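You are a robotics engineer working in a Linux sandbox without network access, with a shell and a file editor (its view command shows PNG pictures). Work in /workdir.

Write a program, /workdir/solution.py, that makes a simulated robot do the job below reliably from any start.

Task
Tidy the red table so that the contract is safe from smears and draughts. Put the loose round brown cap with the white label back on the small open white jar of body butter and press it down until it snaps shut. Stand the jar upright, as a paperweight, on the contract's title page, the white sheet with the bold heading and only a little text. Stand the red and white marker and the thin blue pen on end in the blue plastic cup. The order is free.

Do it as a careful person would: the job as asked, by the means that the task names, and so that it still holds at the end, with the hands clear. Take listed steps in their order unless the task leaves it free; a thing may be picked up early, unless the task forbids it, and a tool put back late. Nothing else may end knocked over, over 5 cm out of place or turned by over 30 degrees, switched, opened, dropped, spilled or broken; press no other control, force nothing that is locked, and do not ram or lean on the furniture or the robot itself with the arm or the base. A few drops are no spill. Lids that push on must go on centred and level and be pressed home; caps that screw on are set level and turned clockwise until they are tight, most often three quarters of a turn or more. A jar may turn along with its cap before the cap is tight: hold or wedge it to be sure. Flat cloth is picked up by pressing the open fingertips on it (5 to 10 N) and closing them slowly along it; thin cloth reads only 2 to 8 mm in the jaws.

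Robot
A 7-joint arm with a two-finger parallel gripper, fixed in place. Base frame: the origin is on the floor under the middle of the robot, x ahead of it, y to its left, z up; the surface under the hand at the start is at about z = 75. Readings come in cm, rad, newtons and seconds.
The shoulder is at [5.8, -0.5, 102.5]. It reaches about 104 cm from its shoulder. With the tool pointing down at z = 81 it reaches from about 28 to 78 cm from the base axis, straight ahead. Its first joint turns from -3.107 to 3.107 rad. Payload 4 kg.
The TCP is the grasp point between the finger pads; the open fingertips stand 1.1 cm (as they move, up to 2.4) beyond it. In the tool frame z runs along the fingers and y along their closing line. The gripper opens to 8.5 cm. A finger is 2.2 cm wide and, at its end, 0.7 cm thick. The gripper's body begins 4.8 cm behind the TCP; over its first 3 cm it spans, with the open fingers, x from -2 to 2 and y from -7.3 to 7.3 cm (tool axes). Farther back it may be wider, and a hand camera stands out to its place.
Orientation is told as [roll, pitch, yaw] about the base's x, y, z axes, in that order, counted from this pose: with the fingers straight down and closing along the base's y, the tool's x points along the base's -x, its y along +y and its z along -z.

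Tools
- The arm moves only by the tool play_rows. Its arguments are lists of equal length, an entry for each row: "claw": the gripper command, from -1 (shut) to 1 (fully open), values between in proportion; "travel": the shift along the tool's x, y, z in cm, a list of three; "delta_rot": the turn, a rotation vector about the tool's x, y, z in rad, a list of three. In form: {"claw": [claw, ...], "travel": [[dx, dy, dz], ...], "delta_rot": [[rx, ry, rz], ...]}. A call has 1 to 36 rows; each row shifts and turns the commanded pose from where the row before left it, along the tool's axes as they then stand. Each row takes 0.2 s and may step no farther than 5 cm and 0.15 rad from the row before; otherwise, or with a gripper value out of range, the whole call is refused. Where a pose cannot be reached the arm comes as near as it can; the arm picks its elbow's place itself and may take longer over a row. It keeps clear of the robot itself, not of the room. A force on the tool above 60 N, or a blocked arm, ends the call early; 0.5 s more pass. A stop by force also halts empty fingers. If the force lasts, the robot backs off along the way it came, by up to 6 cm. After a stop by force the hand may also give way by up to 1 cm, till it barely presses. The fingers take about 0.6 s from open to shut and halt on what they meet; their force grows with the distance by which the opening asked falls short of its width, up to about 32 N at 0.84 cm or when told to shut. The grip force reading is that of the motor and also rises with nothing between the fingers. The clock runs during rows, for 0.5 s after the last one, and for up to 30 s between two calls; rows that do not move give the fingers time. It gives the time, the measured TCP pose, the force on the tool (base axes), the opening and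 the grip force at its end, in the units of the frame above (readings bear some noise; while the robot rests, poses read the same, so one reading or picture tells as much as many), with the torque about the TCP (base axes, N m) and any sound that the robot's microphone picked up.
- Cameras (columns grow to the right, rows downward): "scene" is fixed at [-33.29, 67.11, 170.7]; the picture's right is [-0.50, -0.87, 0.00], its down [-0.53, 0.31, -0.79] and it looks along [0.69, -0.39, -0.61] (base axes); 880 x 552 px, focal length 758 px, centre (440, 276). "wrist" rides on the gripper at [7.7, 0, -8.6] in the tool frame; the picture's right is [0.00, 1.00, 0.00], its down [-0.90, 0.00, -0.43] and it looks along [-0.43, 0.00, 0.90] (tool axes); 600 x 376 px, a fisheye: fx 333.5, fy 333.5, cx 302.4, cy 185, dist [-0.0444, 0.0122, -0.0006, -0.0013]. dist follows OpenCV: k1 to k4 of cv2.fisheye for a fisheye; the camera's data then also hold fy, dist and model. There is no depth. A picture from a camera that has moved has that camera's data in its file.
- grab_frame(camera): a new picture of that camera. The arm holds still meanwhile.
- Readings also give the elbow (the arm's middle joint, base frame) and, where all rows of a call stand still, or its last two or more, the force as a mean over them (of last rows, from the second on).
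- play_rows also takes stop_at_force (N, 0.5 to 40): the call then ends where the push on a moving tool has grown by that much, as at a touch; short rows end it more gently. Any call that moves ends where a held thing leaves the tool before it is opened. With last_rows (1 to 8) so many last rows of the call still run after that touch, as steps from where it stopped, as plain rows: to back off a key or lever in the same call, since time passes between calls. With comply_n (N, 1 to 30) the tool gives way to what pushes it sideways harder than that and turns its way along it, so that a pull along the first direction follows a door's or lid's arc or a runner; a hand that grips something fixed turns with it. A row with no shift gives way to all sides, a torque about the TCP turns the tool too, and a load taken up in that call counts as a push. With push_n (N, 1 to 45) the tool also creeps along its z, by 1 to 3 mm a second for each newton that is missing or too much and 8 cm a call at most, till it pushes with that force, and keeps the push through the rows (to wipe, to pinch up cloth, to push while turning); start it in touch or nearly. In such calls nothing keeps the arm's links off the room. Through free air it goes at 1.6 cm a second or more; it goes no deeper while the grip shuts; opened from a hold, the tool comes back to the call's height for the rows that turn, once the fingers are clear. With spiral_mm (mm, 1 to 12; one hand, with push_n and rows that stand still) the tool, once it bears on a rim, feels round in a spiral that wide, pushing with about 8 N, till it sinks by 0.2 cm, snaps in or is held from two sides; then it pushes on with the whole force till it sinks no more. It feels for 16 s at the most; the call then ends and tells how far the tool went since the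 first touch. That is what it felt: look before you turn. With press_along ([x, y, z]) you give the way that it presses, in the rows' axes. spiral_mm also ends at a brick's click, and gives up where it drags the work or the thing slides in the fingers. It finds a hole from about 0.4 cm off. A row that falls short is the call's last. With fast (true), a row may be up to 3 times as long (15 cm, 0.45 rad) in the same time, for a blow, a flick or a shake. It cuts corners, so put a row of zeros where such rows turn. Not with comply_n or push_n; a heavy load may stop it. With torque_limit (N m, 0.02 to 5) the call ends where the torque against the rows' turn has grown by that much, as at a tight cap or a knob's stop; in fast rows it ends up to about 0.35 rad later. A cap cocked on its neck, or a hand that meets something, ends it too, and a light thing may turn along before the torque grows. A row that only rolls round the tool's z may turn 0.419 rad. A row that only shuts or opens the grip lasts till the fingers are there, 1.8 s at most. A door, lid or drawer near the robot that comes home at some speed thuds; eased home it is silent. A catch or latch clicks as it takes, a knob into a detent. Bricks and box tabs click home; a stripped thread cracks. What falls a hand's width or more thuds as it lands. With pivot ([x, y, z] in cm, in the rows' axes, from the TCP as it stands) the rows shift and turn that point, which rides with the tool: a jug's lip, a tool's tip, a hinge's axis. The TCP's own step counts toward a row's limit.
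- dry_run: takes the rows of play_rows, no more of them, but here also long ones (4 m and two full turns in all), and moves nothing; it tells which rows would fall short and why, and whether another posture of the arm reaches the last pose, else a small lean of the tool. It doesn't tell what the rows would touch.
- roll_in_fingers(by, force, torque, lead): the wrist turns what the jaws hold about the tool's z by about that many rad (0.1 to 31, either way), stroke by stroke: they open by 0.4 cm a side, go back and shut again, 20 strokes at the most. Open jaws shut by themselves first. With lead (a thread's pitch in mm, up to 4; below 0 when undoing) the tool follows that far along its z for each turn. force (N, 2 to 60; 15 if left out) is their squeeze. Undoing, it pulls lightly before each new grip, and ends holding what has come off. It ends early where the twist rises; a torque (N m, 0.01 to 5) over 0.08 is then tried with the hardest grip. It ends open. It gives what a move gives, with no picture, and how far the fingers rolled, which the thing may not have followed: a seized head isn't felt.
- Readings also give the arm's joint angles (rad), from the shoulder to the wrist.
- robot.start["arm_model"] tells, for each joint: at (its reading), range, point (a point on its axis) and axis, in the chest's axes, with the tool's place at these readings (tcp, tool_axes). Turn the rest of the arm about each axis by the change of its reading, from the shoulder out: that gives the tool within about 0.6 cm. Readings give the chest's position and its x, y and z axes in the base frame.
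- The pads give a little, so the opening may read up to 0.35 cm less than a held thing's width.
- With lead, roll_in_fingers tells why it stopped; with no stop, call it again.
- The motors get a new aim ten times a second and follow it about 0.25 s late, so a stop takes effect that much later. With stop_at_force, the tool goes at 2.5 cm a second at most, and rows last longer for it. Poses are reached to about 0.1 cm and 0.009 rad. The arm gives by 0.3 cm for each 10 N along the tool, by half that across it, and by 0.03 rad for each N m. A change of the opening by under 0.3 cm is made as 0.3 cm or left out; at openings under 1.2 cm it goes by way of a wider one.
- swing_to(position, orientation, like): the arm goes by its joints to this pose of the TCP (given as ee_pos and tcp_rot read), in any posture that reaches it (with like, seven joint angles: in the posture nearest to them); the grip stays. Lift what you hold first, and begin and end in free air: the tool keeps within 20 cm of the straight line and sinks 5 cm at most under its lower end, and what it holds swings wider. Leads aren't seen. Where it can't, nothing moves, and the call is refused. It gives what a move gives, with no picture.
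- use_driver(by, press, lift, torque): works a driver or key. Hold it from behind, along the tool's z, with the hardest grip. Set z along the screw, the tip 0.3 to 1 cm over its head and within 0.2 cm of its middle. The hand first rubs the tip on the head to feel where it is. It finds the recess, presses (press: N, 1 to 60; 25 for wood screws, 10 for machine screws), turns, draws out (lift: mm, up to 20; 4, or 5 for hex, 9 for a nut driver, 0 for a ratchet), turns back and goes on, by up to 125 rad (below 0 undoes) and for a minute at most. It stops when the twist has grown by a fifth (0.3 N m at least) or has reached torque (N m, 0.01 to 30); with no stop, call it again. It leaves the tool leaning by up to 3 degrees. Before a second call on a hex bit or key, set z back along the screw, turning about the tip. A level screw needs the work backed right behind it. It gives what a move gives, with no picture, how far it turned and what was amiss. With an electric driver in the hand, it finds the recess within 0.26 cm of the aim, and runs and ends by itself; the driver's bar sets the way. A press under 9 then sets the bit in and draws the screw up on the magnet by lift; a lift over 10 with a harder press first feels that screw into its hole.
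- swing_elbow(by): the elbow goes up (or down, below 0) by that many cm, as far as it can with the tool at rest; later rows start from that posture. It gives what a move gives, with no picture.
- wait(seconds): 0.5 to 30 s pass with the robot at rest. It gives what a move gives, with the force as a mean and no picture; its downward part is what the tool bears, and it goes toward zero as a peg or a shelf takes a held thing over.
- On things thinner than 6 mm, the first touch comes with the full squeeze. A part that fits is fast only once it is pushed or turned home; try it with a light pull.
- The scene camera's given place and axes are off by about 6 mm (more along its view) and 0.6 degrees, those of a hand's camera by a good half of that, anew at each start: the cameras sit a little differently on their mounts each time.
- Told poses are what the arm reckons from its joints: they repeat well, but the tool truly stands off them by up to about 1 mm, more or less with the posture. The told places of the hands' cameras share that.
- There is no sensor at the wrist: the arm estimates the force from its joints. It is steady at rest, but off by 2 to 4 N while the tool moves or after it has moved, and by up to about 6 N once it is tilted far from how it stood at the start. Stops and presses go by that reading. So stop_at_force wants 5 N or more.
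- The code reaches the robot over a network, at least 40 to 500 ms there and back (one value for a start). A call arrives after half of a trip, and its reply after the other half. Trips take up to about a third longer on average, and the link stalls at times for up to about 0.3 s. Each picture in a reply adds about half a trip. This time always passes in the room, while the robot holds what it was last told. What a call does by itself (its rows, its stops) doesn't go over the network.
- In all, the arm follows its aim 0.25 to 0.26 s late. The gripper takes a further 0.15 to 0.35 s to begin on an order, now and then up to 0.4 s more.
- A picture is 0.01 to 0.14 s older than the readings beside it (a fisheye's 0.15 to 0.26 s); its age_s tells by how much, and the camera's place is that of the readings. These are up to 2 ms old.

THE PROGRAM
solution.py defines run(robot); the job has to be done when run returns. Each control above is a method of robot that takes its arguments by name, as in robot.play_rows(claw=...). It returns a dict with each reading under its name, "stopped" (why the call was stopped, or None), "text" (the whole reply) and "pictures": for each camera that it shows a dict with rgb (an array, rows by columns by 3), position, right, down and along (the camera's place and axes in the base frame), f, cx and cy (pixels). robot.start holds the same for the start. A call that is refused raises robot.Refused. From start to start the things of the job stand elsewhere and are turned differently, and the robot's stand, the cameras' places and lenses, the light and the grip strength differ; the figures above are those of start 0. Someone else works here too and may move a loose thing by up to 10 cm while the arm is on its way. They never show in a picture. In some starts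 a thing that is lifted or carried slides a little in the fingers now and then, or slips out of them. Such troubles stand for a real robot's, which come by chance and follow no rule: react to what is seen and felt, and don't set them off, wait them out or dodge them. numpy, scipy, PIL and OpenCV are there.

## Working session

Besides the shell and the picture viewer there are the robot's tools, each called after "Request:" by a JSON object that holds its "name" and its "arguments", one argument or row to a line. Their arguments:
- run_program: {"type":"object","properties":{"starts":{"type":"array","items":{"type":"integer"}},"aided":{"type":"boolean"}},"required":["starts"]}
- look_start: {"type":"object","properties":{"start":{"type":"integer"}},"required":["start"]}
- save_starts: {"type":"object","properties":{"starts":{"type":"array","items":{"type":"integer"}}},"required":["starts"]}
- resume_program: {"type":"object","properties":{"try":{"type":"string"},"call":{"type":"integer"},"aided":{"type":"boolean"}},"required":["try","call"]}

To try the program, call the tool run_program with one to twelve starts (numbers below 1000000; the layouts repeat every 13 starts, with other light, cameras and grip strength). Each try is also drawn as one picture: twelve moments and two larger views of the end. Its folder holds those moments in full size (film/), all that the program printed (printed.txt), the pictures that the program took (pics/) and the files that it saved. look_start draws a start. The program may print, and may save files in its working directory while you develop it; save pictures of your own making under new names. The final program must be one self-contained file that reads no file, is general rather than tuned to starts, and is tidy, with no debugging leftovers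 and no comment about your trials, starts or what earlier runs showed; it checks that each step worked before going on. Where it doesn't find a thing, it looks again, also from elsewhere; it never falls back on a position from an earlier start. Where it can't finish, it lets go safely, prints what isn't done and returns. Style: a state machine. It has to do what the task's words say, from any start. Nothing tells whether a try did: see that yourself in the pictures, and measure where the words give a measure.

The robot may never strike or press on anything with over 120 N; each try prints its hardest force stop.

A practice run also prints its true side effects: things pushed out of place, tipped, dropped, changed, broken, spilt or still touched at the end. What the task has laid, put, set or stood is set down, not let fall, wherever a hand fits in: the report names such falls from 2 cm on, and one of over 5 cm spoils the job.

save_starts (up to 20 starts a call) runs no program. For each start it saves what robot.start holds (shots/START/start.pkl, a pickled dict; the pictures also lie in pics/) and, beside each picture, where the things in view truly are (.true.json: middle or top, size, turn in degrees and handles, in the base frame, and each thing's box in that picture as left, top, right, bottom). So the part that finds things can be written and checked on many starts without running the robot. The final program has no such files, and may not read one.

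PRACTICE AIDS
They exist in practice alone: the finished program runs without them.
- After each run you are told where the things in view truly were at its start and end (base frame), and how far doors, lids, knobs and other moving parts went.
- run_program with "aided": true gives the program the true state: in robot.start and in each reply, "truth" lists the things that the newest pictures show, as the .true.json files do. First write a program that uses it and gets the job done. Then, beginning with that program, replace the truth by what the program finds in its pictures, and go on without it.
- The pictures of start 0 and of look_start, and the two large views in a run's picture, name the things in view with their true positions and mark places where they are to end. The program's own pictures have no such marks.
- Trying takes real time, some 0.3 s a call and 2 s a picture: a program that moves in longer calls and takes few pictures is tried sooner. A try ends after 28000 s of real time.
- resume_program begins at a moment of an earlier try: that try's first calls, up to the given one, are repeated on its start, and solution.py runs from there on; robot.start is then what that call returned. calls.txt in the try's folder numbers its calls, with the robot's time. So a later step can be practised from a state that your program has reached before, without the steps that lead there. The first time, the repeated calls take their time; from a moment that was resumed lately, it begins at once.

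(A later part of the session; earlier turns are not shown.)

Request:
{"name": "run_program", "arguments": {
  "starts": [1,2,3,4,5,6,7,8,9,10,11,12],
  "aided": true
}}

```text
start 1: the program ran to its end; ended at 56 s after 28 calls; force stops 0; side effects: none; picture: runs/004_start1/film.png
truly, at the start (base frame, cm): body butter jar middle [70.0, 19.7, 77.5], turned -165.0 degrees; title contract sheet middle [65.2, 53.5, 75.1], its own corners [[62.9, 35.5, 75.1], [81.4, 45.3, 75.1], [67.5, 71.5, 75.1], [49.0, 61.7, 75.0]], 100% lying open; marker pen middle [72.4, -2.0, 75.9], turned 81.0 degrees; cup blue top [61.7, -0.7, 75.9], turned 6.0 degrees; pen middle [58.8, -12.8, 75.4], turned 14.0 degrees; jar cap middle [52.0, -1.0, 75.5], turned 0.0 degrees; plastic cup middle [61.7, -0.7, 78.8], turned 6.0 degrees; mirror middle [50.8, 36.8, 76.1], turned 22.0 degrees
truly, at the end (base frame, cm): body butter jar middle [70.0, 19.7, 77.5], turned -165.0 degrees; title contract sheet middle [65.2, 53.5, 75.1], its own corners [[62.9, 35.5, 75.1], [81.4, 45.3, 75.1], [67.5, 71.5, 75.1], [49.0, 61.7, 75.0]], 100% lying open; marker pen middle [72.4, -2.0, 75.9], turned 81.0 degrees; cup blue top [61.7, -0.7, 75.9], turned 6.0 degrees; pen middle [58.8, -12.8, 75.4], turned 14.0 degrees; middle contract sheet middle [65.6, 53.7, 75.1], its own corners [[62.0, 35.9, 75.1], [81.2, 44.4, 75.1], [69.2, 71.5, 75.0], [50.0, 63.0, 75.0]], 100% lying open; last contract sheet middle [66.2, 54.0, 75.0], its own corners [[65.5, 35.8, 75.0], [83.1, 47.3, 75.0], [66.9, 72.2, 75.0], [49.3, 60.7, 75.0]], 100% lying open; mirror middle [50.8, 36.8, 76.1], turned 22.0 degrees; rucksack middle [88.5, 80.6, 96.7], turned 4.0 degrees; tissue strip middle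 [92.0, 31.5, 75.0], its own corners [[77.2, 26.1, 75.0], [107.2, 27.1, 75.0], [106.8, 36.9, 75.0], [76.8, 35.9, 75.0]], 100% lying open
truly, parts that move: roll wrapper turntable turns from 0 (shut) to 360 (open) degrees: 0 at the start, 0 to 0 on the way, 0 at the end; roll wrapper crank turns from 0 (shut) to 360 (open) degrees: 0 at the start, 0 to 0 on the way, 0 at the end
survey it found no way there; nothing moved

start 2: the program ran to its end; ended at 55 s after 28 calls; force stops 0; side effects: none; picture: runs/004_start2/film.png
truly, at the start (base frame, cm): body butter jar middle [58.8, 6.7, 77.5], turned -154.0 degrees; title contract sheet middle [65.2, 48.5, 75.1], its own corners [[62.9, 30.5, 75.1], [81.4, 40.3, 75.1], [67.5, 66.5, 75.1], [49.0, 56.7, 75.0]], 100% lying open; marker pen middle [75.6, -6.0, 75.9], turned -99.0 degrees; cup blue top [82.1, 17.4, 75.9], turned -6.0 degrees; pen middle [56.0, -41.5, 75.4], turned 37.0 degrees; mirror middle [50.8, 31.8, 76.1], turned 22.0 degrees; middle contract sheet middle [65.6, 48.7, 75.1], its own corners [[62.0, 30.9, 75.1], [81.2, 39.4, 75.1], [69.2, 66.5, 75.0], [50.0, 58.0, 75.0]], 100% lying open; last contract sheet middle [66.2, 49.0, 75.0], its own corners [[65.5, 30.8, 75.0], [83.1, 42.3, 75.0], [66.9, 67.2, 75.0], [49.3, 55.7, 75.0]], 100% lying open; jar cap middle [52.0, -6.0, 75.5], turned 0.0 degrees
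truly, at the end (base frame, cm): body butter jar middle [58.8, 6.7, 77.5], turned -154.0 degrees; title contract sheet middle [65.2, 48.5, 75.1], its own corners [[62.9, 30.5, 75.1], [81.4, 40.3, 75.1], [67.5, 66.5, 75.1], [49.0, 56.7, 75.0]], 100% lying open; marker pen middle [75.6, -6.0, 75.9], turned -99.0 degrees; cup blue top [82.1, 17.4, 75.9], turned -6.0 degrees; pen middle [56.0, -41.5, 75.4], turned 37.0 degrees; middle contract sheet middle [65.6, 48.7, 75.1], its own corners [[62.0, 30.9, 75.1], [81.2, 39.4, 75.1], [69.2, 66.5, 75.0], [50.0, 58.0, 75.0]], 100% lying open; last contract sheet middle [66.2, 49.0, 75.0], its own corners [[65.5, 30.8, 75.0], [83.1, 42.3, 75.0], [66.9, 67.2, 75.0], [49.3, 55.7, 75.0]], 100% lying open; mirror middle [50.8, 31.8, 76.1], turned 22.0 degrees; rucksack middle [88.5, 75.6, 96.7], turned 4.0 degrees; plastic cup middle [82.1, 17.4, 78.8], turned -6.0 degrees; tissue strip middle [92.0, 26.5, 75.0], its own corners [[77.2, 21.1, 75.0], [107.2, 22.1, 75.0], [106.8, 31.9, 75.0], [76.8, 30.9, 75.0]], 100% lying open
truly, parts that move: roll wrapper turntable turns from 0 (shut) to 360 (open) degrees: 0 at the start, 0 to 0 on the way, 0 at the end
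survey it found no way there; nothing moved

start 3: the program ran to its end; ended at 52 s after 27 calls; force stops 0; side effects: none; picture: runs/004_start3/film.png
truly, at the start (base frame, cm): body butter jar middle [40.0, 11.9, 77.5], turned 136.0 degrees; title contract sheet middle [60.2, 48.5, 75.1], its own corners [[57.9, 30.5, 75.1], [76.4, 40.3, 75.1], [62.5, 66.5, 75.1], [44.0, 56.7, 75.0]], 100% lying open; marker pen middle [61.3, -6.5, 75.9], turned 1.0 degrees; pen middle [53.5, -40.1, 75.4], turned -9.0 degrees; jar cap middle [47.0, -6.0, 75.5], turned 0.0 degrees; plain toilet roll middle [70.0, -24.0, 79.9], turned -150.0 degrees; plastic cup middle [61.9, 3.3, 78.8], turned -150.0 degrees; plain toilet roll middle [69.0, -36.0, 79.9], turned 0.0 degrees
truly, at the end (base frame, cm): body butter jar middle [40.0, 11.9, 77.5], turned 136.0 degrees; title contract sheet middle [60.2, 48.5, 75.1], its own corners [[57.9, 30.5, 75.1], [76.4, 40.3, 75.1], [62.5, 66.5, 75.1], [44.0, 56.7, 75.0]], 100% lying open; marker pen middle [61.3, -6.5, 75.9], turned 1.0 degrees; pen middle [53.5, -40.1, 75.4], turned -9.0 degrees; middle contract sheet middle [60.6, 48.7, 75.1], its own corners [[57.0, 30.9, 75.1], [76.2, 39.4, 75.1], [64.2, 66.5, 75.0], [45.0, 58.0, 75.0]], 100% lying open; last contract sheet middle [61.2, 49.0, 75.0], its own corners [[60.5, 30.8, 75.0], [78.1, 42.3, 75.0], [61.9, 67.2, 75.0], [44.3, 55.7, 75.0]], 100% lying open; mirror middle [45.8, 31.8, 76.1], turned 22.0 degrees; rucksack middle [83.5, 75.6, 96.7], turned 4.0 degrees; tissue strip middle [87.0, 26.5, 75.0], its own corners [[72.2, 21.1, 75.0], [102.2, 22.1, 75.0], [101.8, 31.9, 75.0], [71.8, 30.9, 75.0]], 100% lying open
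truly, parts that move: roll wrapper turntable turns from 0 (shut) to 360 (open) degrees: 0 at the start, 0 to 0 on the way, 0 at the end
survey it found no way there; nothing moved

start 4: the program ran to its end; ended at 52 s after 28 calls; force stops 0; side effects: none; picture: runs/004_start4/film.png
truly, at the start (base frame, cm): body butter jar middle [66.6, 22.7, 77.5], turned 86.0 degrees; title contract sheet middle [60.2, 58.5, 75.1], its own corners [[57.9, 40.5, 75.1], [76.4, 50.3, 75.1], [62.5, 76.5, 75.1], [44.0, 66.7, 75.0]], 100% lying open; marker pen middle [68.3, 10.0, 75.9], turned -76.0 degrees; cup blue top [57.5, 8.6, 75.9], turned -72.0 degrees; pen middle [41.2, -17.2, 75.4], turned -68.0 degrees; plain toilet roll middle [70.0, -14.0, 79.9], turned -150.0 degrees; plain toilet roll middle [69.0, -26.0, 79.9], turned 0.0 degrees; jar cap middle [47.0, 4.0, 75.5], turned 0.0 degrees; plastic cup middle [57.5, 8.6, 78.8], turned -72.0 degrees; plain toilet roll middle [82.0, -14.5, 79.9], turned -80.0 degrees; plain toilet roll middle [81.0, -27.0, 79.9], turned 70.0 degrees
truly, at the end (base frame, cm): body butter jar middle [66.6, 22.7, 77.5], turned 86.0 degrees; title contract sheet middle [60.2, 58.5, 75.1], its own corners [[57.9, 40.5, 75.1], [76.4, 50.3, 75.1], [62.5, 76.5, 75.1], [44.0, 66.7, 75.0]], 100% lying open; marker pen middle [68.3, 10.0, 75.9], turned -76.0 degrees; cup blue top [57.5, 8.6, 75.9], turned -72.0 degrees; pen middle [41.2, -17.2, 75.4], turned -68.0 degrees; middle contract sheet middle [60.6, 58.7, 75.1], its own corners [[57.0, 40.9, 75.1], [76.2, 49.4, 75.1], [64.2, 76.5, 75.0], [45.0, 68.0, 75.0]], 100% lying open; last contract sheet middle [61.2, 59.0, 75.0], its own corners [[60.5,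 40.8, 75.0], [78.1, 52.3, 75.0], [61.9, 77.2, 75.0], [44.3, 65.7, 75.0]], 100% lying open; mirror middle [45.8, 41.8, 76.1], turned 22.0 degrees; rucksack middle [83.5, 85.6, 96.7], turned 4.0 degrees; tissue strip middle [87.0, 36.5, 75.0], its own corners [[72.2, 31.1, 75.0], [102.2, 32.1, 75.0], [101.8, 41.9, 75.0], [71.8, 40.9, 75.0]], 100% lying open
truly, parts that move: roll wrapper turntable turns from 0 (shut) to 360 (open) degrees: 0 at the start, 0 to 0 on the way, 0 at the end; roll wrapper crank turns from 0 (shut) to 360 (open) degrees: 0 at the start, 0 to 0 on the way, 0 at the end
survey it found no way there; nothing moved

start 5: the program ran to its end; ended at 50 s after 28 calls; force stops 0; side effects: none; picture: runs/004_start5/film.png
truly, at the start (base frame, cm): body butter jar middle [59.5, -1.0, 77.5], turned 111.0 degrees; title contract sheet middle [55.2, 53.5, 75.1], its own corners [[52.9, 35.5, 75.1], [71.4, 45.3, 75.1], [57.5, 71.5, 75.1], [39.0, 61.7, 75.0]], 100% lying open; marker pen middle [74.7, -7.6, 75.9], turned 4.0 degrees; cup blue top [60.8, 20.0, 75.9], turned 75.0 degrees; pen middle [44.7, -37.0, 75.4], turned -84.0 degrees; plain toilet roll middle [65.0, -19.0, 79.9], turned -150.0 degrees; jar cap middle [42.0, -1.0, 75.5], turned 0.0 degrees; wrapped toilet roll middle [78.0, 5.0, 79.9], turned -15.0 degrees; plastic cup middle [60.8, 20.0, 78.8], turned 75.0 degrees; plain toilet roll middle [77.0, -19.5, 79.9], turned -80.0 degrees; plain toilet roll middle [64.0, -31.0, 79.9], turned 0.0 degrees; plain toilet roll middle [76.0, -32.0, 79.9], turned 70.0 degrees; wrapped toilet roll middle [90.0, -5.0, 79.9], turned -90.0 degrees; wrapped toilet roll middle [90.0, 7.0, 79.9], turned -65.0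 degrees; plain toilet roll middle [90.0, -19.0, 79.9], turned -10.0 degrees
truly, at the end (base frame, cm): title contract sheet middle [55.2, 53.5, 75.1], its own corners [[52.9, 35.5, 75.1], [71.4, 45.3, 75.1], [57.5, 71.5, 75.1], [39.0, 61.7, 75.0]], 100% lying open; marker pen middle [74.7, -7.6, 75.9], turned 4.0 degrees; middle contract sheet middle [55.6, 53.7, 75.1], its own corners [[52.0, 35.9, 75.1], [71.2, 44.4, 75.1], [59.2, 71.5, 75.0], [40.0, 63.0, 75.0]], 100% lying open; last contract sheet middle [56.2, 54.0, 75.0], its own corners [[55.5, 35.8, 75.0], [73.1, 47.3, 75.0], [56.9, 72.2, 75.0], [39.3, 60.7, 75.0]], 100% lying open; mirror middle [40.8, 36.8, 76.1], turned 22.0 degrees; plastic cup middle [60.8, 20.0, 78.8], turned 75.0 degrees; rucksack middle [78.5, 80.6, 96.7], turned 4.0 degrees; tissue strip middle [82.0, 31.5, 75.0], its own corners [[67.2, 26.1, 75.0], [97.2, 27.1, 75.0], [96.8, 36.9, 75.0], [66.8, 35.9, 75.0]], 100% lying open
truly, parts that move: roll wrapper turntable turns from 0 (shut) to 360 (open) degrees: 0 at the start, 0 to 0 on the way, 0 at the end; roll wrapper crank turns from 0 (shut) to 360 (open) degrees: 0 at the start, 0 to 0 on the way, 0 at the end
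survey it found no way there; nothing moved

start 6: the program ran to its end; ended at 52 s after 27 calls; force stops 0; side effects: none; picture: runs/004_start6/film.png
truly, at the start (base frame, cm): body butter jar middle [52.4, -5.1, 77.5], turned 14.0 degrees; title contract sheet middle [55.2, 53.5, 75.1], its own corners [[52.9, 35.5, 75.1], [71.4, 45.3, 75.1], [57.5, 71.5, 75.1], [39.0, 61.7, 75.0]], 100% lying open; marker pen middle [58.4, 5.1, 75.9], turned -145.0 degrees; cup blue top [71.1, 25.7, 75.9], turned 27.0 degrees; pen middle [50.4, -35.5, 75.4], turned -44.0 degrees; jar cap middle [42.0, -1.0, 75.5], turned 0.0 degrees; mirror middle [40.8, 36.8, 76.1], turned 22.0 degrees; plastic cup middle [71.1, 25.7, 78.8], turned 27.0 degrees
truly, at the end (base frame, cm): body butter jar middle [52.4, -5.1, 77.5], turned 14.0 degrees; title contract sheet middle [55.2, 53.5, 75.1], its own corners [[52.9, 35.5, 75.1], [71.4, 45.3, 75.1], [57.5, 71.5, 75.1], [39.0, 61.7, 75.0]], 100% lying open; marker pen middle [58.4, 5.1, 75.9], turned -145.0 degrees; cup blue top [71.1, 25.7, 75.9], turned 27.0 degrees; pen middle [50.4, -35.5, 75.4], turned -44.0 degrees; middle contract sheet middle [55.6, 53.7, 75.1], its own corners [[52.0, 35.9, 75.1], [71.2, 44.4, 75.1], [59.2, 71.5, 75.0], [40.0, 63.0, 75.0]], 100% lying open; last contract sheet middle [56.2, 54.0, 75.0], its own corners [[55.5, 35.8, 75.0], [73.1, 47.3, 75.0], [56.9, 72.2, 75.0], [39.3, 60.7, 75.0]], 100% lying open; mirror middle [40.8, 36.8, 76.1], turned 22.0 degrees; plastic cup middle [71.1, 25.7, 78.8], turned 27.0 degrees; rucksack middle [78.5, 80.6, 96.7], turned 4.0 degrees; tissue strip middle [82.0, 31.5, 75.0], its own corners [[67.2, 26.1, 75.0], [97.2, 27.1,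 75.0], [96.8, 36.9, 75.0], [66.8, 35.9, 75.0]], 100% lying open
truly, parts that move: roll wrapper turntable turns from 0 (shut) to 360 (open) degrees: 0 at the start, 0 to 0 on the way, 0 at the end; roll wrapper crank turns from 0 (shut) to 360 (open) degrees: 0 at the start, 0 to 0 on the way, 0 at the end
survey it found no way there; nothing moved

start 7: the program ran to its end; ended at 59 s after 28 calls; force stops 0; side effects: none; picture: runs/004_start7/film.png
truly, at the start (base frame, cm): body butter jar middle [49.9, 6.2, 77.5], turned -132.0 degrees; title contract sheet middle [55.2, 48.5, 75.1], its own corners [[52.9, 30.5, 75.1], [71.4, 40.3, 75.1], [57.5, 66.5, 75.1], [39.0, 56.7, 75.0]], 100% lying open; marker pen middle [62.9, -6.8, 75.9], turned 54.0 degrees; cup blue top [76.3, 19.2, 75.9], turned -49.0 degrees; pen middle [34.9, -28.7, 75.4], turned 18.0 degrees; mirror middle [40.8, 31.8, 76.1], turned 22.0 degrees; jar cap middle [42.0, -6.0, 75.5], turned 0.0 degrees; plastic cup middle [76.3, 19.2, 78.8], turned -49.0 degrees; wrapped toilet roll middle [78.0, 0.0, 79.9], turned -15.0 degrees
truly, at the end (base frame, cm): body butter jar middle [49.9, 6.2, 77.5], turned -132.0 degrees; title contract sheet middle [55.2, 48.5, 75.1], its own corners [[52.9, 30.5, 75.1], [71.4, 40.3, 75.1], [57.5, 66.5, 75.1], [39.0, 56.7, 75.0]], 100% lying open; marker pen middle [62.9, -6.8, 75.9], turned 54.0 degrees; cup blue top [76.3, 19.2, 75.9], turned -49.0 degrees; pen middle [34.9, -28.7, 75.4], turned 18.0 degrees; middle contract sheet middle [55.6, 48.7, 75.1], its own corners [[52.0, 30.9, 75.1], [71.2, 39.4, 75.1], [59.2, 66.5, 75.0], [40.0, 58.0, 75.0]], 100% lying open; last contract sheet middle [56.2, 49.0,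 75.0], its own corners [[55.5, 30.8, 75.0], [73.1, 42.3, 75.0], [56.9, 67.2, 75.0], [39.3, 55.7, 75.0]], 100% lying open; mirror middle [40.8, 31.8, 76.1], turned 22.0 degrees; rucksack middle [78.5, 75.6, 96.7], turned 4.0 degrees; plastic cup middle [76.3, 19.2, 78.8], turned -49.0 degrees; tissue strip middle [82.0, 26.5, 75.0], its own corners [[67.2, 21.1, 75.0], [97.2, 22.1, 75.0], [96.8, 31.9, 75.0], [66.8, 30.9, 75.0]], 100% lying open
truly, parts that move: roll wrapper turntable turns from 0 (shut) to 360 (open) degrees: 0 at the start, 0 to 0 on the way, 0 at the end
survey it found no way there; nothing moved

start 8: the program ran to its end; ended at 50 s after 28 calls; force stops 0; side effects: none; picture: runs/004_start8/film.png
truly, at the start (base frame, cm): body butter jar middle [56.7, 17.9, 77.5], turned -70.0 degrees; title contract sheet middle [60.2, 53.5, 75.1], its own corners [[57.9, 35.5, 75.1], [76.4, 45.3, 75.1], [62.5, 71.5, 75.1], [44.0, 61.7, 75.0]], 100% lying open; marker pen middle [62.4, 4.9, 75.9], turned -18.0 degrees; cup blue top [69.8, 30.9, 75.9], turned 99.0 degrees; pen middle [47.8, -38.3, 75.4], turned -41.0 degrees; jar cap middle [47.0, -1.0, 75.5], turned 0.0 degrees; plain toilet roll middle [70.0, -19.0, 79.9], turned -150.0 degrees
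truly, at the end (base frame, cm): body butter jar middle [56.7, 17.9, 77.5], turned -70.0 degrees; title contract sheet middle [60.2, 53.5, 75.1], its own corners [[57.9, 35.5, 75.1], [76.4, 45.3, 75.1], [62.5, 71.5, 75.1], [44.0, 61.7, 75.0]], 100% lying open; marker pen middle [62.4, 4.9, 75.9], turned -18.0 degrees; cup blue top [69.8, 30.9, 75.9], turned 99.0 degrees; pen middle [47.8, -38.3, 75.4], turned -41.0 degrees; middle contract sheet middle [60.6, 53.7, 75.1], its own corners [[57.0, 35.9, 75.1], [76.2, 44.4, 75.1], [64.2, 71.5, 75.0], [45.0, 63.0, 75.0]], 100% lying open; last contract sheet middle [61.2, 54.0, 75.0], its own corners [[60.5, 35.8, 75.0], [78.1, 47.3, 75.0], [61.9, 72.2, 75.0], [44.3, 60.7, 75.0]], 100% lying open; mirror middle [45.8, 36.8, 76.1], turned 22.0 degrees; plastic cup middle [69.8, 30.9, 78.8], turned 99.0 degrees; rucksack middle [83.5, 80.6, 96.7], turned 4.0 degrees; tissue strip middle [87.0, 31.5, 75.0], its own corners [[72.2, 26.1, 75.0], [102.2, 27.1, 75.0], [101.8, 36.9, 75.0], [71.8, 35.9, 75.0]], 100% lying open
truly, parts that move: roll wrapper turntable turns from 0 (shut) to 360 (open) degrees: 0 at the start, 0 to 0 on the way, 0 at the end; roll wrapper crank turns from 0 (shut) to 360 (open) degrees: 0 at the start, 0 to 0 on the way, 0 at the end
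survey it found no way there; nothing moved

start 9: the program ran to its end; ended at 56 s after 28 calls; force stops 0; side effects: none; picture: runs/004_start9/film.png
truly, at the start (base frame, cm): body butter jar middle [49.1, 13.5, 77.5], turned -35.0 degrees; title contract sheet middle [60.2, 53.5, 75.1], its own corners [[57.9, 35.5, 75.1], [76.4, 45.3, 75.1], [62.5, 71.5, 75.1], [44.0, 61.7, 75.0]], 100% lying open; marker pen middle [70.5, -1.3, 75.9], turned -110.0 degrees; cup blue top [67.7, 15.5, 75.9], turned -12.0 degrees; pen middle [60.0, -37.8, 75.4], turned -102.0 degrees; plain toilet roll middle [70.0, -19.0, 79.9], turned -150.0 degrees; plain toilet roll middle [69.0, -31.0, 79.9], turned 0.0 degrees; jar cap middle [47.0, -1.0, 75.5], turned 0.0 degrees; plain toilet roll middle [82.0, -19.5, 79.9], turned -80.0 degrees; plain toilet roll middle [81.0, -32.0, 79.9], turned 70.0 degrees
truly, at the end (base frame, cm): body butter jar middle [49.1, 13.5, 77.5], turned -35.0 degrees; title contract sheet middle [60.2, 53.5, 75.1], its own corners [[57.9, 35.5, 75.1], [76.4, 45.3, 75.1], [62.5, 71.5, 75.1], [44.0, 61.7, 75.0]], 100% lying open; marker pen middle [70.5, -1.3, 75.9], turned -110.0 degrees; cup blue top [67.7, 15.5, 75.9], turned -12.0 degrees; pen middle [60.0, -37.8, 75.4], turned -102.0 degrees; middle contract sheet middle [60.6, 53.7, 75.1], its own corners [[57.0, 35.9, 75.1], [76.2, 44.4, 75.1], [64.2, 71.5, 75.0], [45.0, 63.0, 75.0]], 100% lying open; last contract sheet middle [61.2, 54.0, 75.0], its own corners [[60.5, 35.8, 75.0], [78.1, 47.3, 75.0], [61.9, 72.2, 75.0], [44.3, 60.7, 75.0]], 100% lying open; mirror middle [45.8, 36.8, 76.1], turned 22.0 degrees; rucksack middle [83.5, 80.6, 96.7], turned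 4.0 degrees; tissue strip middle [87.0, 31.5, 75.0], its own corners [[72.2, 26.1, 75.0], [102.2, 27.1, 75.0], [101.8, 36.9, 75.0], [71.8, 35.9, 75.0]], 100% lying open; plastic cup middle [67.7, 15.5, 78.8], turned -12.0 degrees
truly, parts that move: roll wrapper turntable turns from 0 (shut) to 360 (open) degrees: 0 at the start, 0 to 0 on the way, 0 at the end; roll wrapper crank turns from 0 (shut) to 360 (open) degrees: 0 at the start, 0 to 0 on the way, 0 at the end
survey it found no way there; nothing moved

start 10: the program ran to its end; ended at 54 s after 28 calls; force stops 0; side effects: none; picture: runs/004_start10/film.png
truly, at the start (base frame, cm): body butter jar middle [34.8, 22.4, 77.5], turned -60.0 degrees; title contract sheet middle [55.2, 58.5, 75.1], its own corners [[52.9, 40.5, 75.1], [71.4, 50.3, 75.1], [57.5, 76.5, 75.1], [39.0, 66.7, 75.0]], 100% lying open; marker pen middle [61.5, 10.3, 75.9], turned 167.0 degrees; pen middle [45.8, -31.5, 75.4], turned -113.0 degrees; mirror middle [40.8, 41.8, 76.1], turned 22.0 degrees; plastic cup middle [55.8, 19.5, 78.8], turned 155.0 degrees
truly, at the end (base frame, cm): body butter jar middle [34.8, 22.4, 77.5], turned -60.0 degrees; title contract sheet middle [55.2, 58.5, 75.1], its own corners [[52.9, 40.5, 75.1], [71.4, 50.3, 75.1], [57.5, 76.5, 75.1], [39.0, 66.7, 75.0]], 100% lying open; marker pen middle [61.5, 10.3, 75.9], turned 167.0 degrees; cup blue top [55.8, 19.5, 75.9], turned 155.0 degrees; pen middle [45.8, -31.5, 75.4], turned -113.0 degrees; middle contract sheet middle [55.6, 58.7, 75.1], its own corners [[52.0, 40.9, 75.1], [71.2, 49.4, 75.1], [59.2, 76.5, 75.0], [40.0, 68.0, 75.0]], 100% lying open; last contract sheet middle [56.2, 59.0, 75.0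], its own corners [[55.5, 40.8, 75.0], [73.1, 52.3, 75.0], [56.9, 77.2, 75.0], [39.3, 65.7, 75.0]], 100% lying open; mirror middle [40.8, 41.8, 76.1], turned 22.0 degrees; rucksack middle [78.5, 85.6, 96.7], turned 4.0 degrees; plastic cup middle [55.8, 19.5, 78.8], turned 155.0 degrees; tissue strip middle [82.0, 36.5, 75.0], its own corners [[67.2, 31.1, 75.0], [97.2, 32.1, 75.0], [96.8, 41.9, 75.0], [66.8, 40.9, 75.0]], 100% lying open
truly, parts that move: roll wrapper turntable turns from 0 (shut) to 360 (open) degrees: 0 at the start, 0 to 0 on the way, 0 at the end; roll wrapper crank turns from 0 (shut) to 360 (open) degrees: 0 at the start, 0 to 0 on the way, 0 at the end
survey it found no way there; nothing moved

start 11: the program ran to its end; ended at 62 s after 28 calls; force stops 0; side effects: none; picture: runs/004_start11/film.png
truly, at the start (base frame, cm): body butter jar middle [68.9, 14.6, 77.5], turned -45.0 degrees; title contract sheet middle [65.2, 53.5, 75.1], its own corners [[62.9, 35.5, 75.1], [81.4, 45.3, 75.1], [67.5, 71.5, 75.1], [49.0, 61.7, 75.0]], 100% lying open; marker pen middle [80.3, -8.3, 75.9], turned 7.0 degrees; cup blue top [85.5, 24.3, 75.9], turned -130.0 degrees; pen middle [51.3, -32.7, 75.4], turned -83.0 degrees; jar cap middle [52.0, -1.0, 75.5], turned 0.0 degrees; plain toilet roll middle [75.0, -19.0, 79.9], turned -150.0 degrees
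truly, at the end (base frame, cm): body butter jar middle [68.9, 14.6, 77.5], turned -45.0 degrees; title contract sheet middle [65.2, 53.5, 75.1], its own corners [[62.9, 35.5, 75.1], [81.4, 45.3, 75.1], [67.5, 71.5, 75.1], [49.0, 61.7, 75.0]], 100% lying open; marker pen middle [80.3, -8.3, 75.9], turned 7.0 degrees; cup blue top [85.5, 24.3, 75.9], turned -130.0 degrees; pen middle [51.3, -32.7, 75.4], turned -83.0 degrees; middle contract sheet middle [65.6, 53.7, 75.1], its own corners [[62.0, 35.9, 75.1], [81.2, 44.4, 75.1], [69.2, 71.5, 75.0], [50.0, 63.0, 75.0]], 100% lying open; last contract sheet middle [66.2, 54.0, 75.0], its own corners [[65.5, 35.8, 75.0], [83.1, 47.3, 75.0], [66.9, 72.2, 75.0], [49.3, 60.7, 75.0]], 100% lying open; mirror middle [50.8, 36.8, 76.1], turned 22.0 degrees; rucksack middle [88.5, 80.6, 96.7], turned 4.0 degrees; plastic cup middle [85.5, 24.3, 78.8], turned -130.0 degrees; tissue strip middle [92.0, 31.5, 75.0], its own corners [[77.2, 26.1, 75.0], [107.2, 27.1, 75.0], [106.8, 36.9, 75.0], [76.8, 35.9, 75.0]], 100% lying open
truly, parts that move: roll wrapper turntable turns from 0 (shut) to 360 (open) degrees: 0 at the start, 0 to 0 on the way, 0 at the end; roll wrapper crank turns from 0 (shut) to 360 (open) degrees: 0 at the start, 0 to 0 on the way, 0 at the end
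survey it found no way there; nothing moved

start 12: the program ran to its end; ended at 54 s after 28 calls; force stops 0; side effects: none; picture: runs/004_start12/film.png
truly, at the start (base frame, cm): body butter jar middle [32.0, 3.0, 77.5], turned -6.0 degrees; title contract sheet middle [55.2, 53.5, 75.1], its own corners [[52.9, 35.5, 75.1], [71.4, 45.3, 75.1], [57.5, 71.5, 75.1], [39.0, 61.7, 75.0]], 100% lying open; marker pen middle [60.2, 0.4, 75.9], turned 97.0 degrees; cup blue top [58.2, 26.4, 75.9], turned 129.0 degrees; pen middle [35.7, -19.3, 75.4], turned -90.0 degrees; plastic cup middle [58.2, 26.4, 78.8], turned 129.0 degrees; mirror middle [40.8, 36.8, 76.1], turned 22.0 degrees; middle contract sheet middle [55.6, 53.7, 75.1], its own corners [[52.0, 35.9, 75.1], [71.2, 44.4, 75.1], [59.2, 71.5, 75.0], [40.0, 63.0, 75.0]], 100% lying open; last contract sheet middle [56.2, 54.0, 75.0], its own corners [[55.5, 35.8, 75.0], [73.1, 47.3, 75.0], [56.9, 72.2, 75.0], [39.3, 60.7, 75.0]], 100% lying open; jar cap middle [42.0, -1.0, 75.5], turned 0.0 degrees; tissue strip middle [82.0, 31.5, 75.0], its own corners [[67.2, 26.1, 75.0], [97.2, 27.1, 75.0], [96.8, 36.9, 75.0], [66.8, 35.9, 75.0]], 100% lying open; wrapped toilet roll middle [78.0, 5.0, 79.9], turned -15.0 degrees
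truly, at the end (base frame, cm): body butter jar middle [32.0, 3.0, 77.5], turned -6.0 degrees; title contract sheet middle [55.2, 53.5, 75.1], its own corners [[52.9, 35.5, 75.1], [71.4, 45.3, 75.1], [57.5, 71.5, 75.1], [39.0, 61.7, 75.0]], 100% lying open; marker pen middle [60.2, 0.4, 75.9], turned 97.0 degrees; cup blue top [58.2, 26.4, 75.9], turned 129.0 degrees; pen middle [35.7, -19.3, 75.4], turned -90.0 degrees; middle contract sheet middle [55.6, 53.7, 75.1], its own corners [[52.0, 35.9, 75.1], [71.2, 44.4, 75.1], [59.2, 71.5, 75.0], [40.0, 63.0, 75.0]], 100% lying open; last contract sheet middle [56.2, 54.0, 75.0], its own corners [[55.5, 35.8, 75.0], [73.1, 47.3, 75.0], [56.9, 72.2, 75.0], [39.3, 60.7, 75.0]], 100% lying open; mirror middle [40.8, 36.8, 76.1], turned 22.0 degrees; plastic cup middle [58.2, 26.4, 78.8], turned 129.0 degrees; rucksack middle [78.5, 80.6, 96.7], turned 4.0 degrees; tissue strip middle [82.0, 31.5, 75.0], its own corners [[67.2, 26.1, 75.0], [97.2, 27.1, 75.0], [96.8, 36.9, 75.0], [66.8, 35.9, 75.0]], 100% lying open
truly, parts that move: roll wrapper turntable turns from 0 (shut) to 360 (open) degrees: 0 at the start, 0 to 0 on the way, 0 at the end; roll wrapper crank turns from 0 (shut) to 360 (open) degrees: 0 at the start, 0 to 0 on the way, 0 at the end
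survey it found no way there; nothing moved
```

```bash
cd /workdir; cat > /tmp/t.py <<'EOF'
import sys; sys.path.insert(0,'/workdir/dev')
from base import *
import pickle
np.set_printoptions(precision=2,suppress=True)
from PIL import Image
for s in (1,11):
    L=pickle.load(open(f'runs/004_start{s}/log.pkl','rb'))
    for l in L: print(l['tag'],l['p'],l['q'])
ims=[l['pic']['rgb'] for l in L][:12]
Image.fromarray(np.vstack([np.hstack(ims[3*k:3*k+3]) for k in range(4)])).save('/tmp/w.png')
EOF
python3 /tmp/t.py; head -8 runs/004_start1/calls.txt
```

```text
survey [ 31.75 -28.56 112.92] [ 0.53 -0.41  0.95  1.84  0.49  1.14 -0.4 ]
survey [ 42.75  -0.02 112.93] [-0.02 -0.18 -0.01  1.85  0.    1.04  0.  ]
survey [ 58.82  42.75 110.98] [ 0.41  0.67 -0.68  0.91  0.54  1.25 -0.32]
survey [ 72.62   3.76 110.91] [ 0.04  0.55 -0.04  1.    0.03  1.15 -0.01]
survey [ 62.96 -36.41 110.9 ] [-0.34  0.6   0.54  0.97 -0.41  1.21  0.26]
cal [50.01 -5.   95.44] [ 0.15  0.41  0.38  1.67 -0.16  1.09 -1.23]
cal [49.99 -5.02 95.4 ] [-0.29  0.42 -0.25  1.65  0.12  1.09  1.5 ]
pen [ 55.61 -11.98  91.93] [-0.14  0.37  0.14  1.97 -0.15  0.37  0.14]
jar cap [48.68 -0.9  91.96] [ 0.02  0.21  0.04  2.22 -0.03  0.27  0.03]
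marker pen [69.1  -1.91 91.91] [-0.03  0.6   0.01  1.55 -0.02  0.55  0.02]
body butter jar [66.86 18.64 91.93] [ 0.2   0.62 -0.16  1.53  0.18  0.56 -0.14]
plastic cup [58.38 -0.65 91.89] [-0.03  0.4  -0.02  1.92  0.01  0.39 -0.  ]
title contract sheet [62.78 51.33 98.88] [ 0.52  0.95 -0.67  0.77  0.64  1.12 -0.26]
survey [ 31.73 -28.57 112.93] [ 0.52 -0.4   0.95  1.84  0.49  1.14 -0.39]
survey [ 42.67   0.01 112.98] [-0.02 -0.18 -0.01  1.85 -0.    1.04  0.01]
survey [ 58.92  42.74 110.99] [ 0.41  0.67 -0.68  0.91  0.54  1.25 -0.32]
survey [ 72.63   3.81 110.98] [ 0.04  0.56 -0.03  0.99  0.02  1.16 -0.01]
survey [ 62.97 -36.36 110.98] [-0.33  0.6   0.54  0.96 -0.41  1.22  0.27]
cal [50.04 -5.   95.45] [ 0.15  0.41  0.38  1.67 -0.17  1.09 -1.22]
cal [49.96 -4.99 95.35] [-0.29  0.42 -0.25  1.65  0.12  1.09  1.5 ]
pen [ 48.6  -30.77  91.98] [-0.27  0.42  0.48  1.93 -0.51  0.44  0.47]
jar cap [48.66 -0.91 91.92] [ 0.01  0.21  0.04  2.21 -0.03  0.28  0.03]
marker pen [77.03 -7.95 91.94] [-0.08  0.78  0.06  1.21 -0.08  0.72  0.05]
body butter jar [65.62 13.89 91.96] [ 0.15  0.56 -0.11  1.62  0.13  0.52 -0.11]
plastic cup [82.34 23.33 91.89] [ 0.25  1.02 -0.15  0.71  0.16  0.98 -0.07]
title contract sheet [62.73 51.34 98.92] [ 0.52  0.94 -0.67  0.78  0.64  1.12 -0.27]
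1 1.3 s play_rows
2 10.4 s swing_to
3 10.5 s grab_frame
4 13.8 s swing_to
5 13.9 s grab_frame
6 17.5 s swing_to
7 17.6 s grab_frame
8 20.1 s swing_to
```

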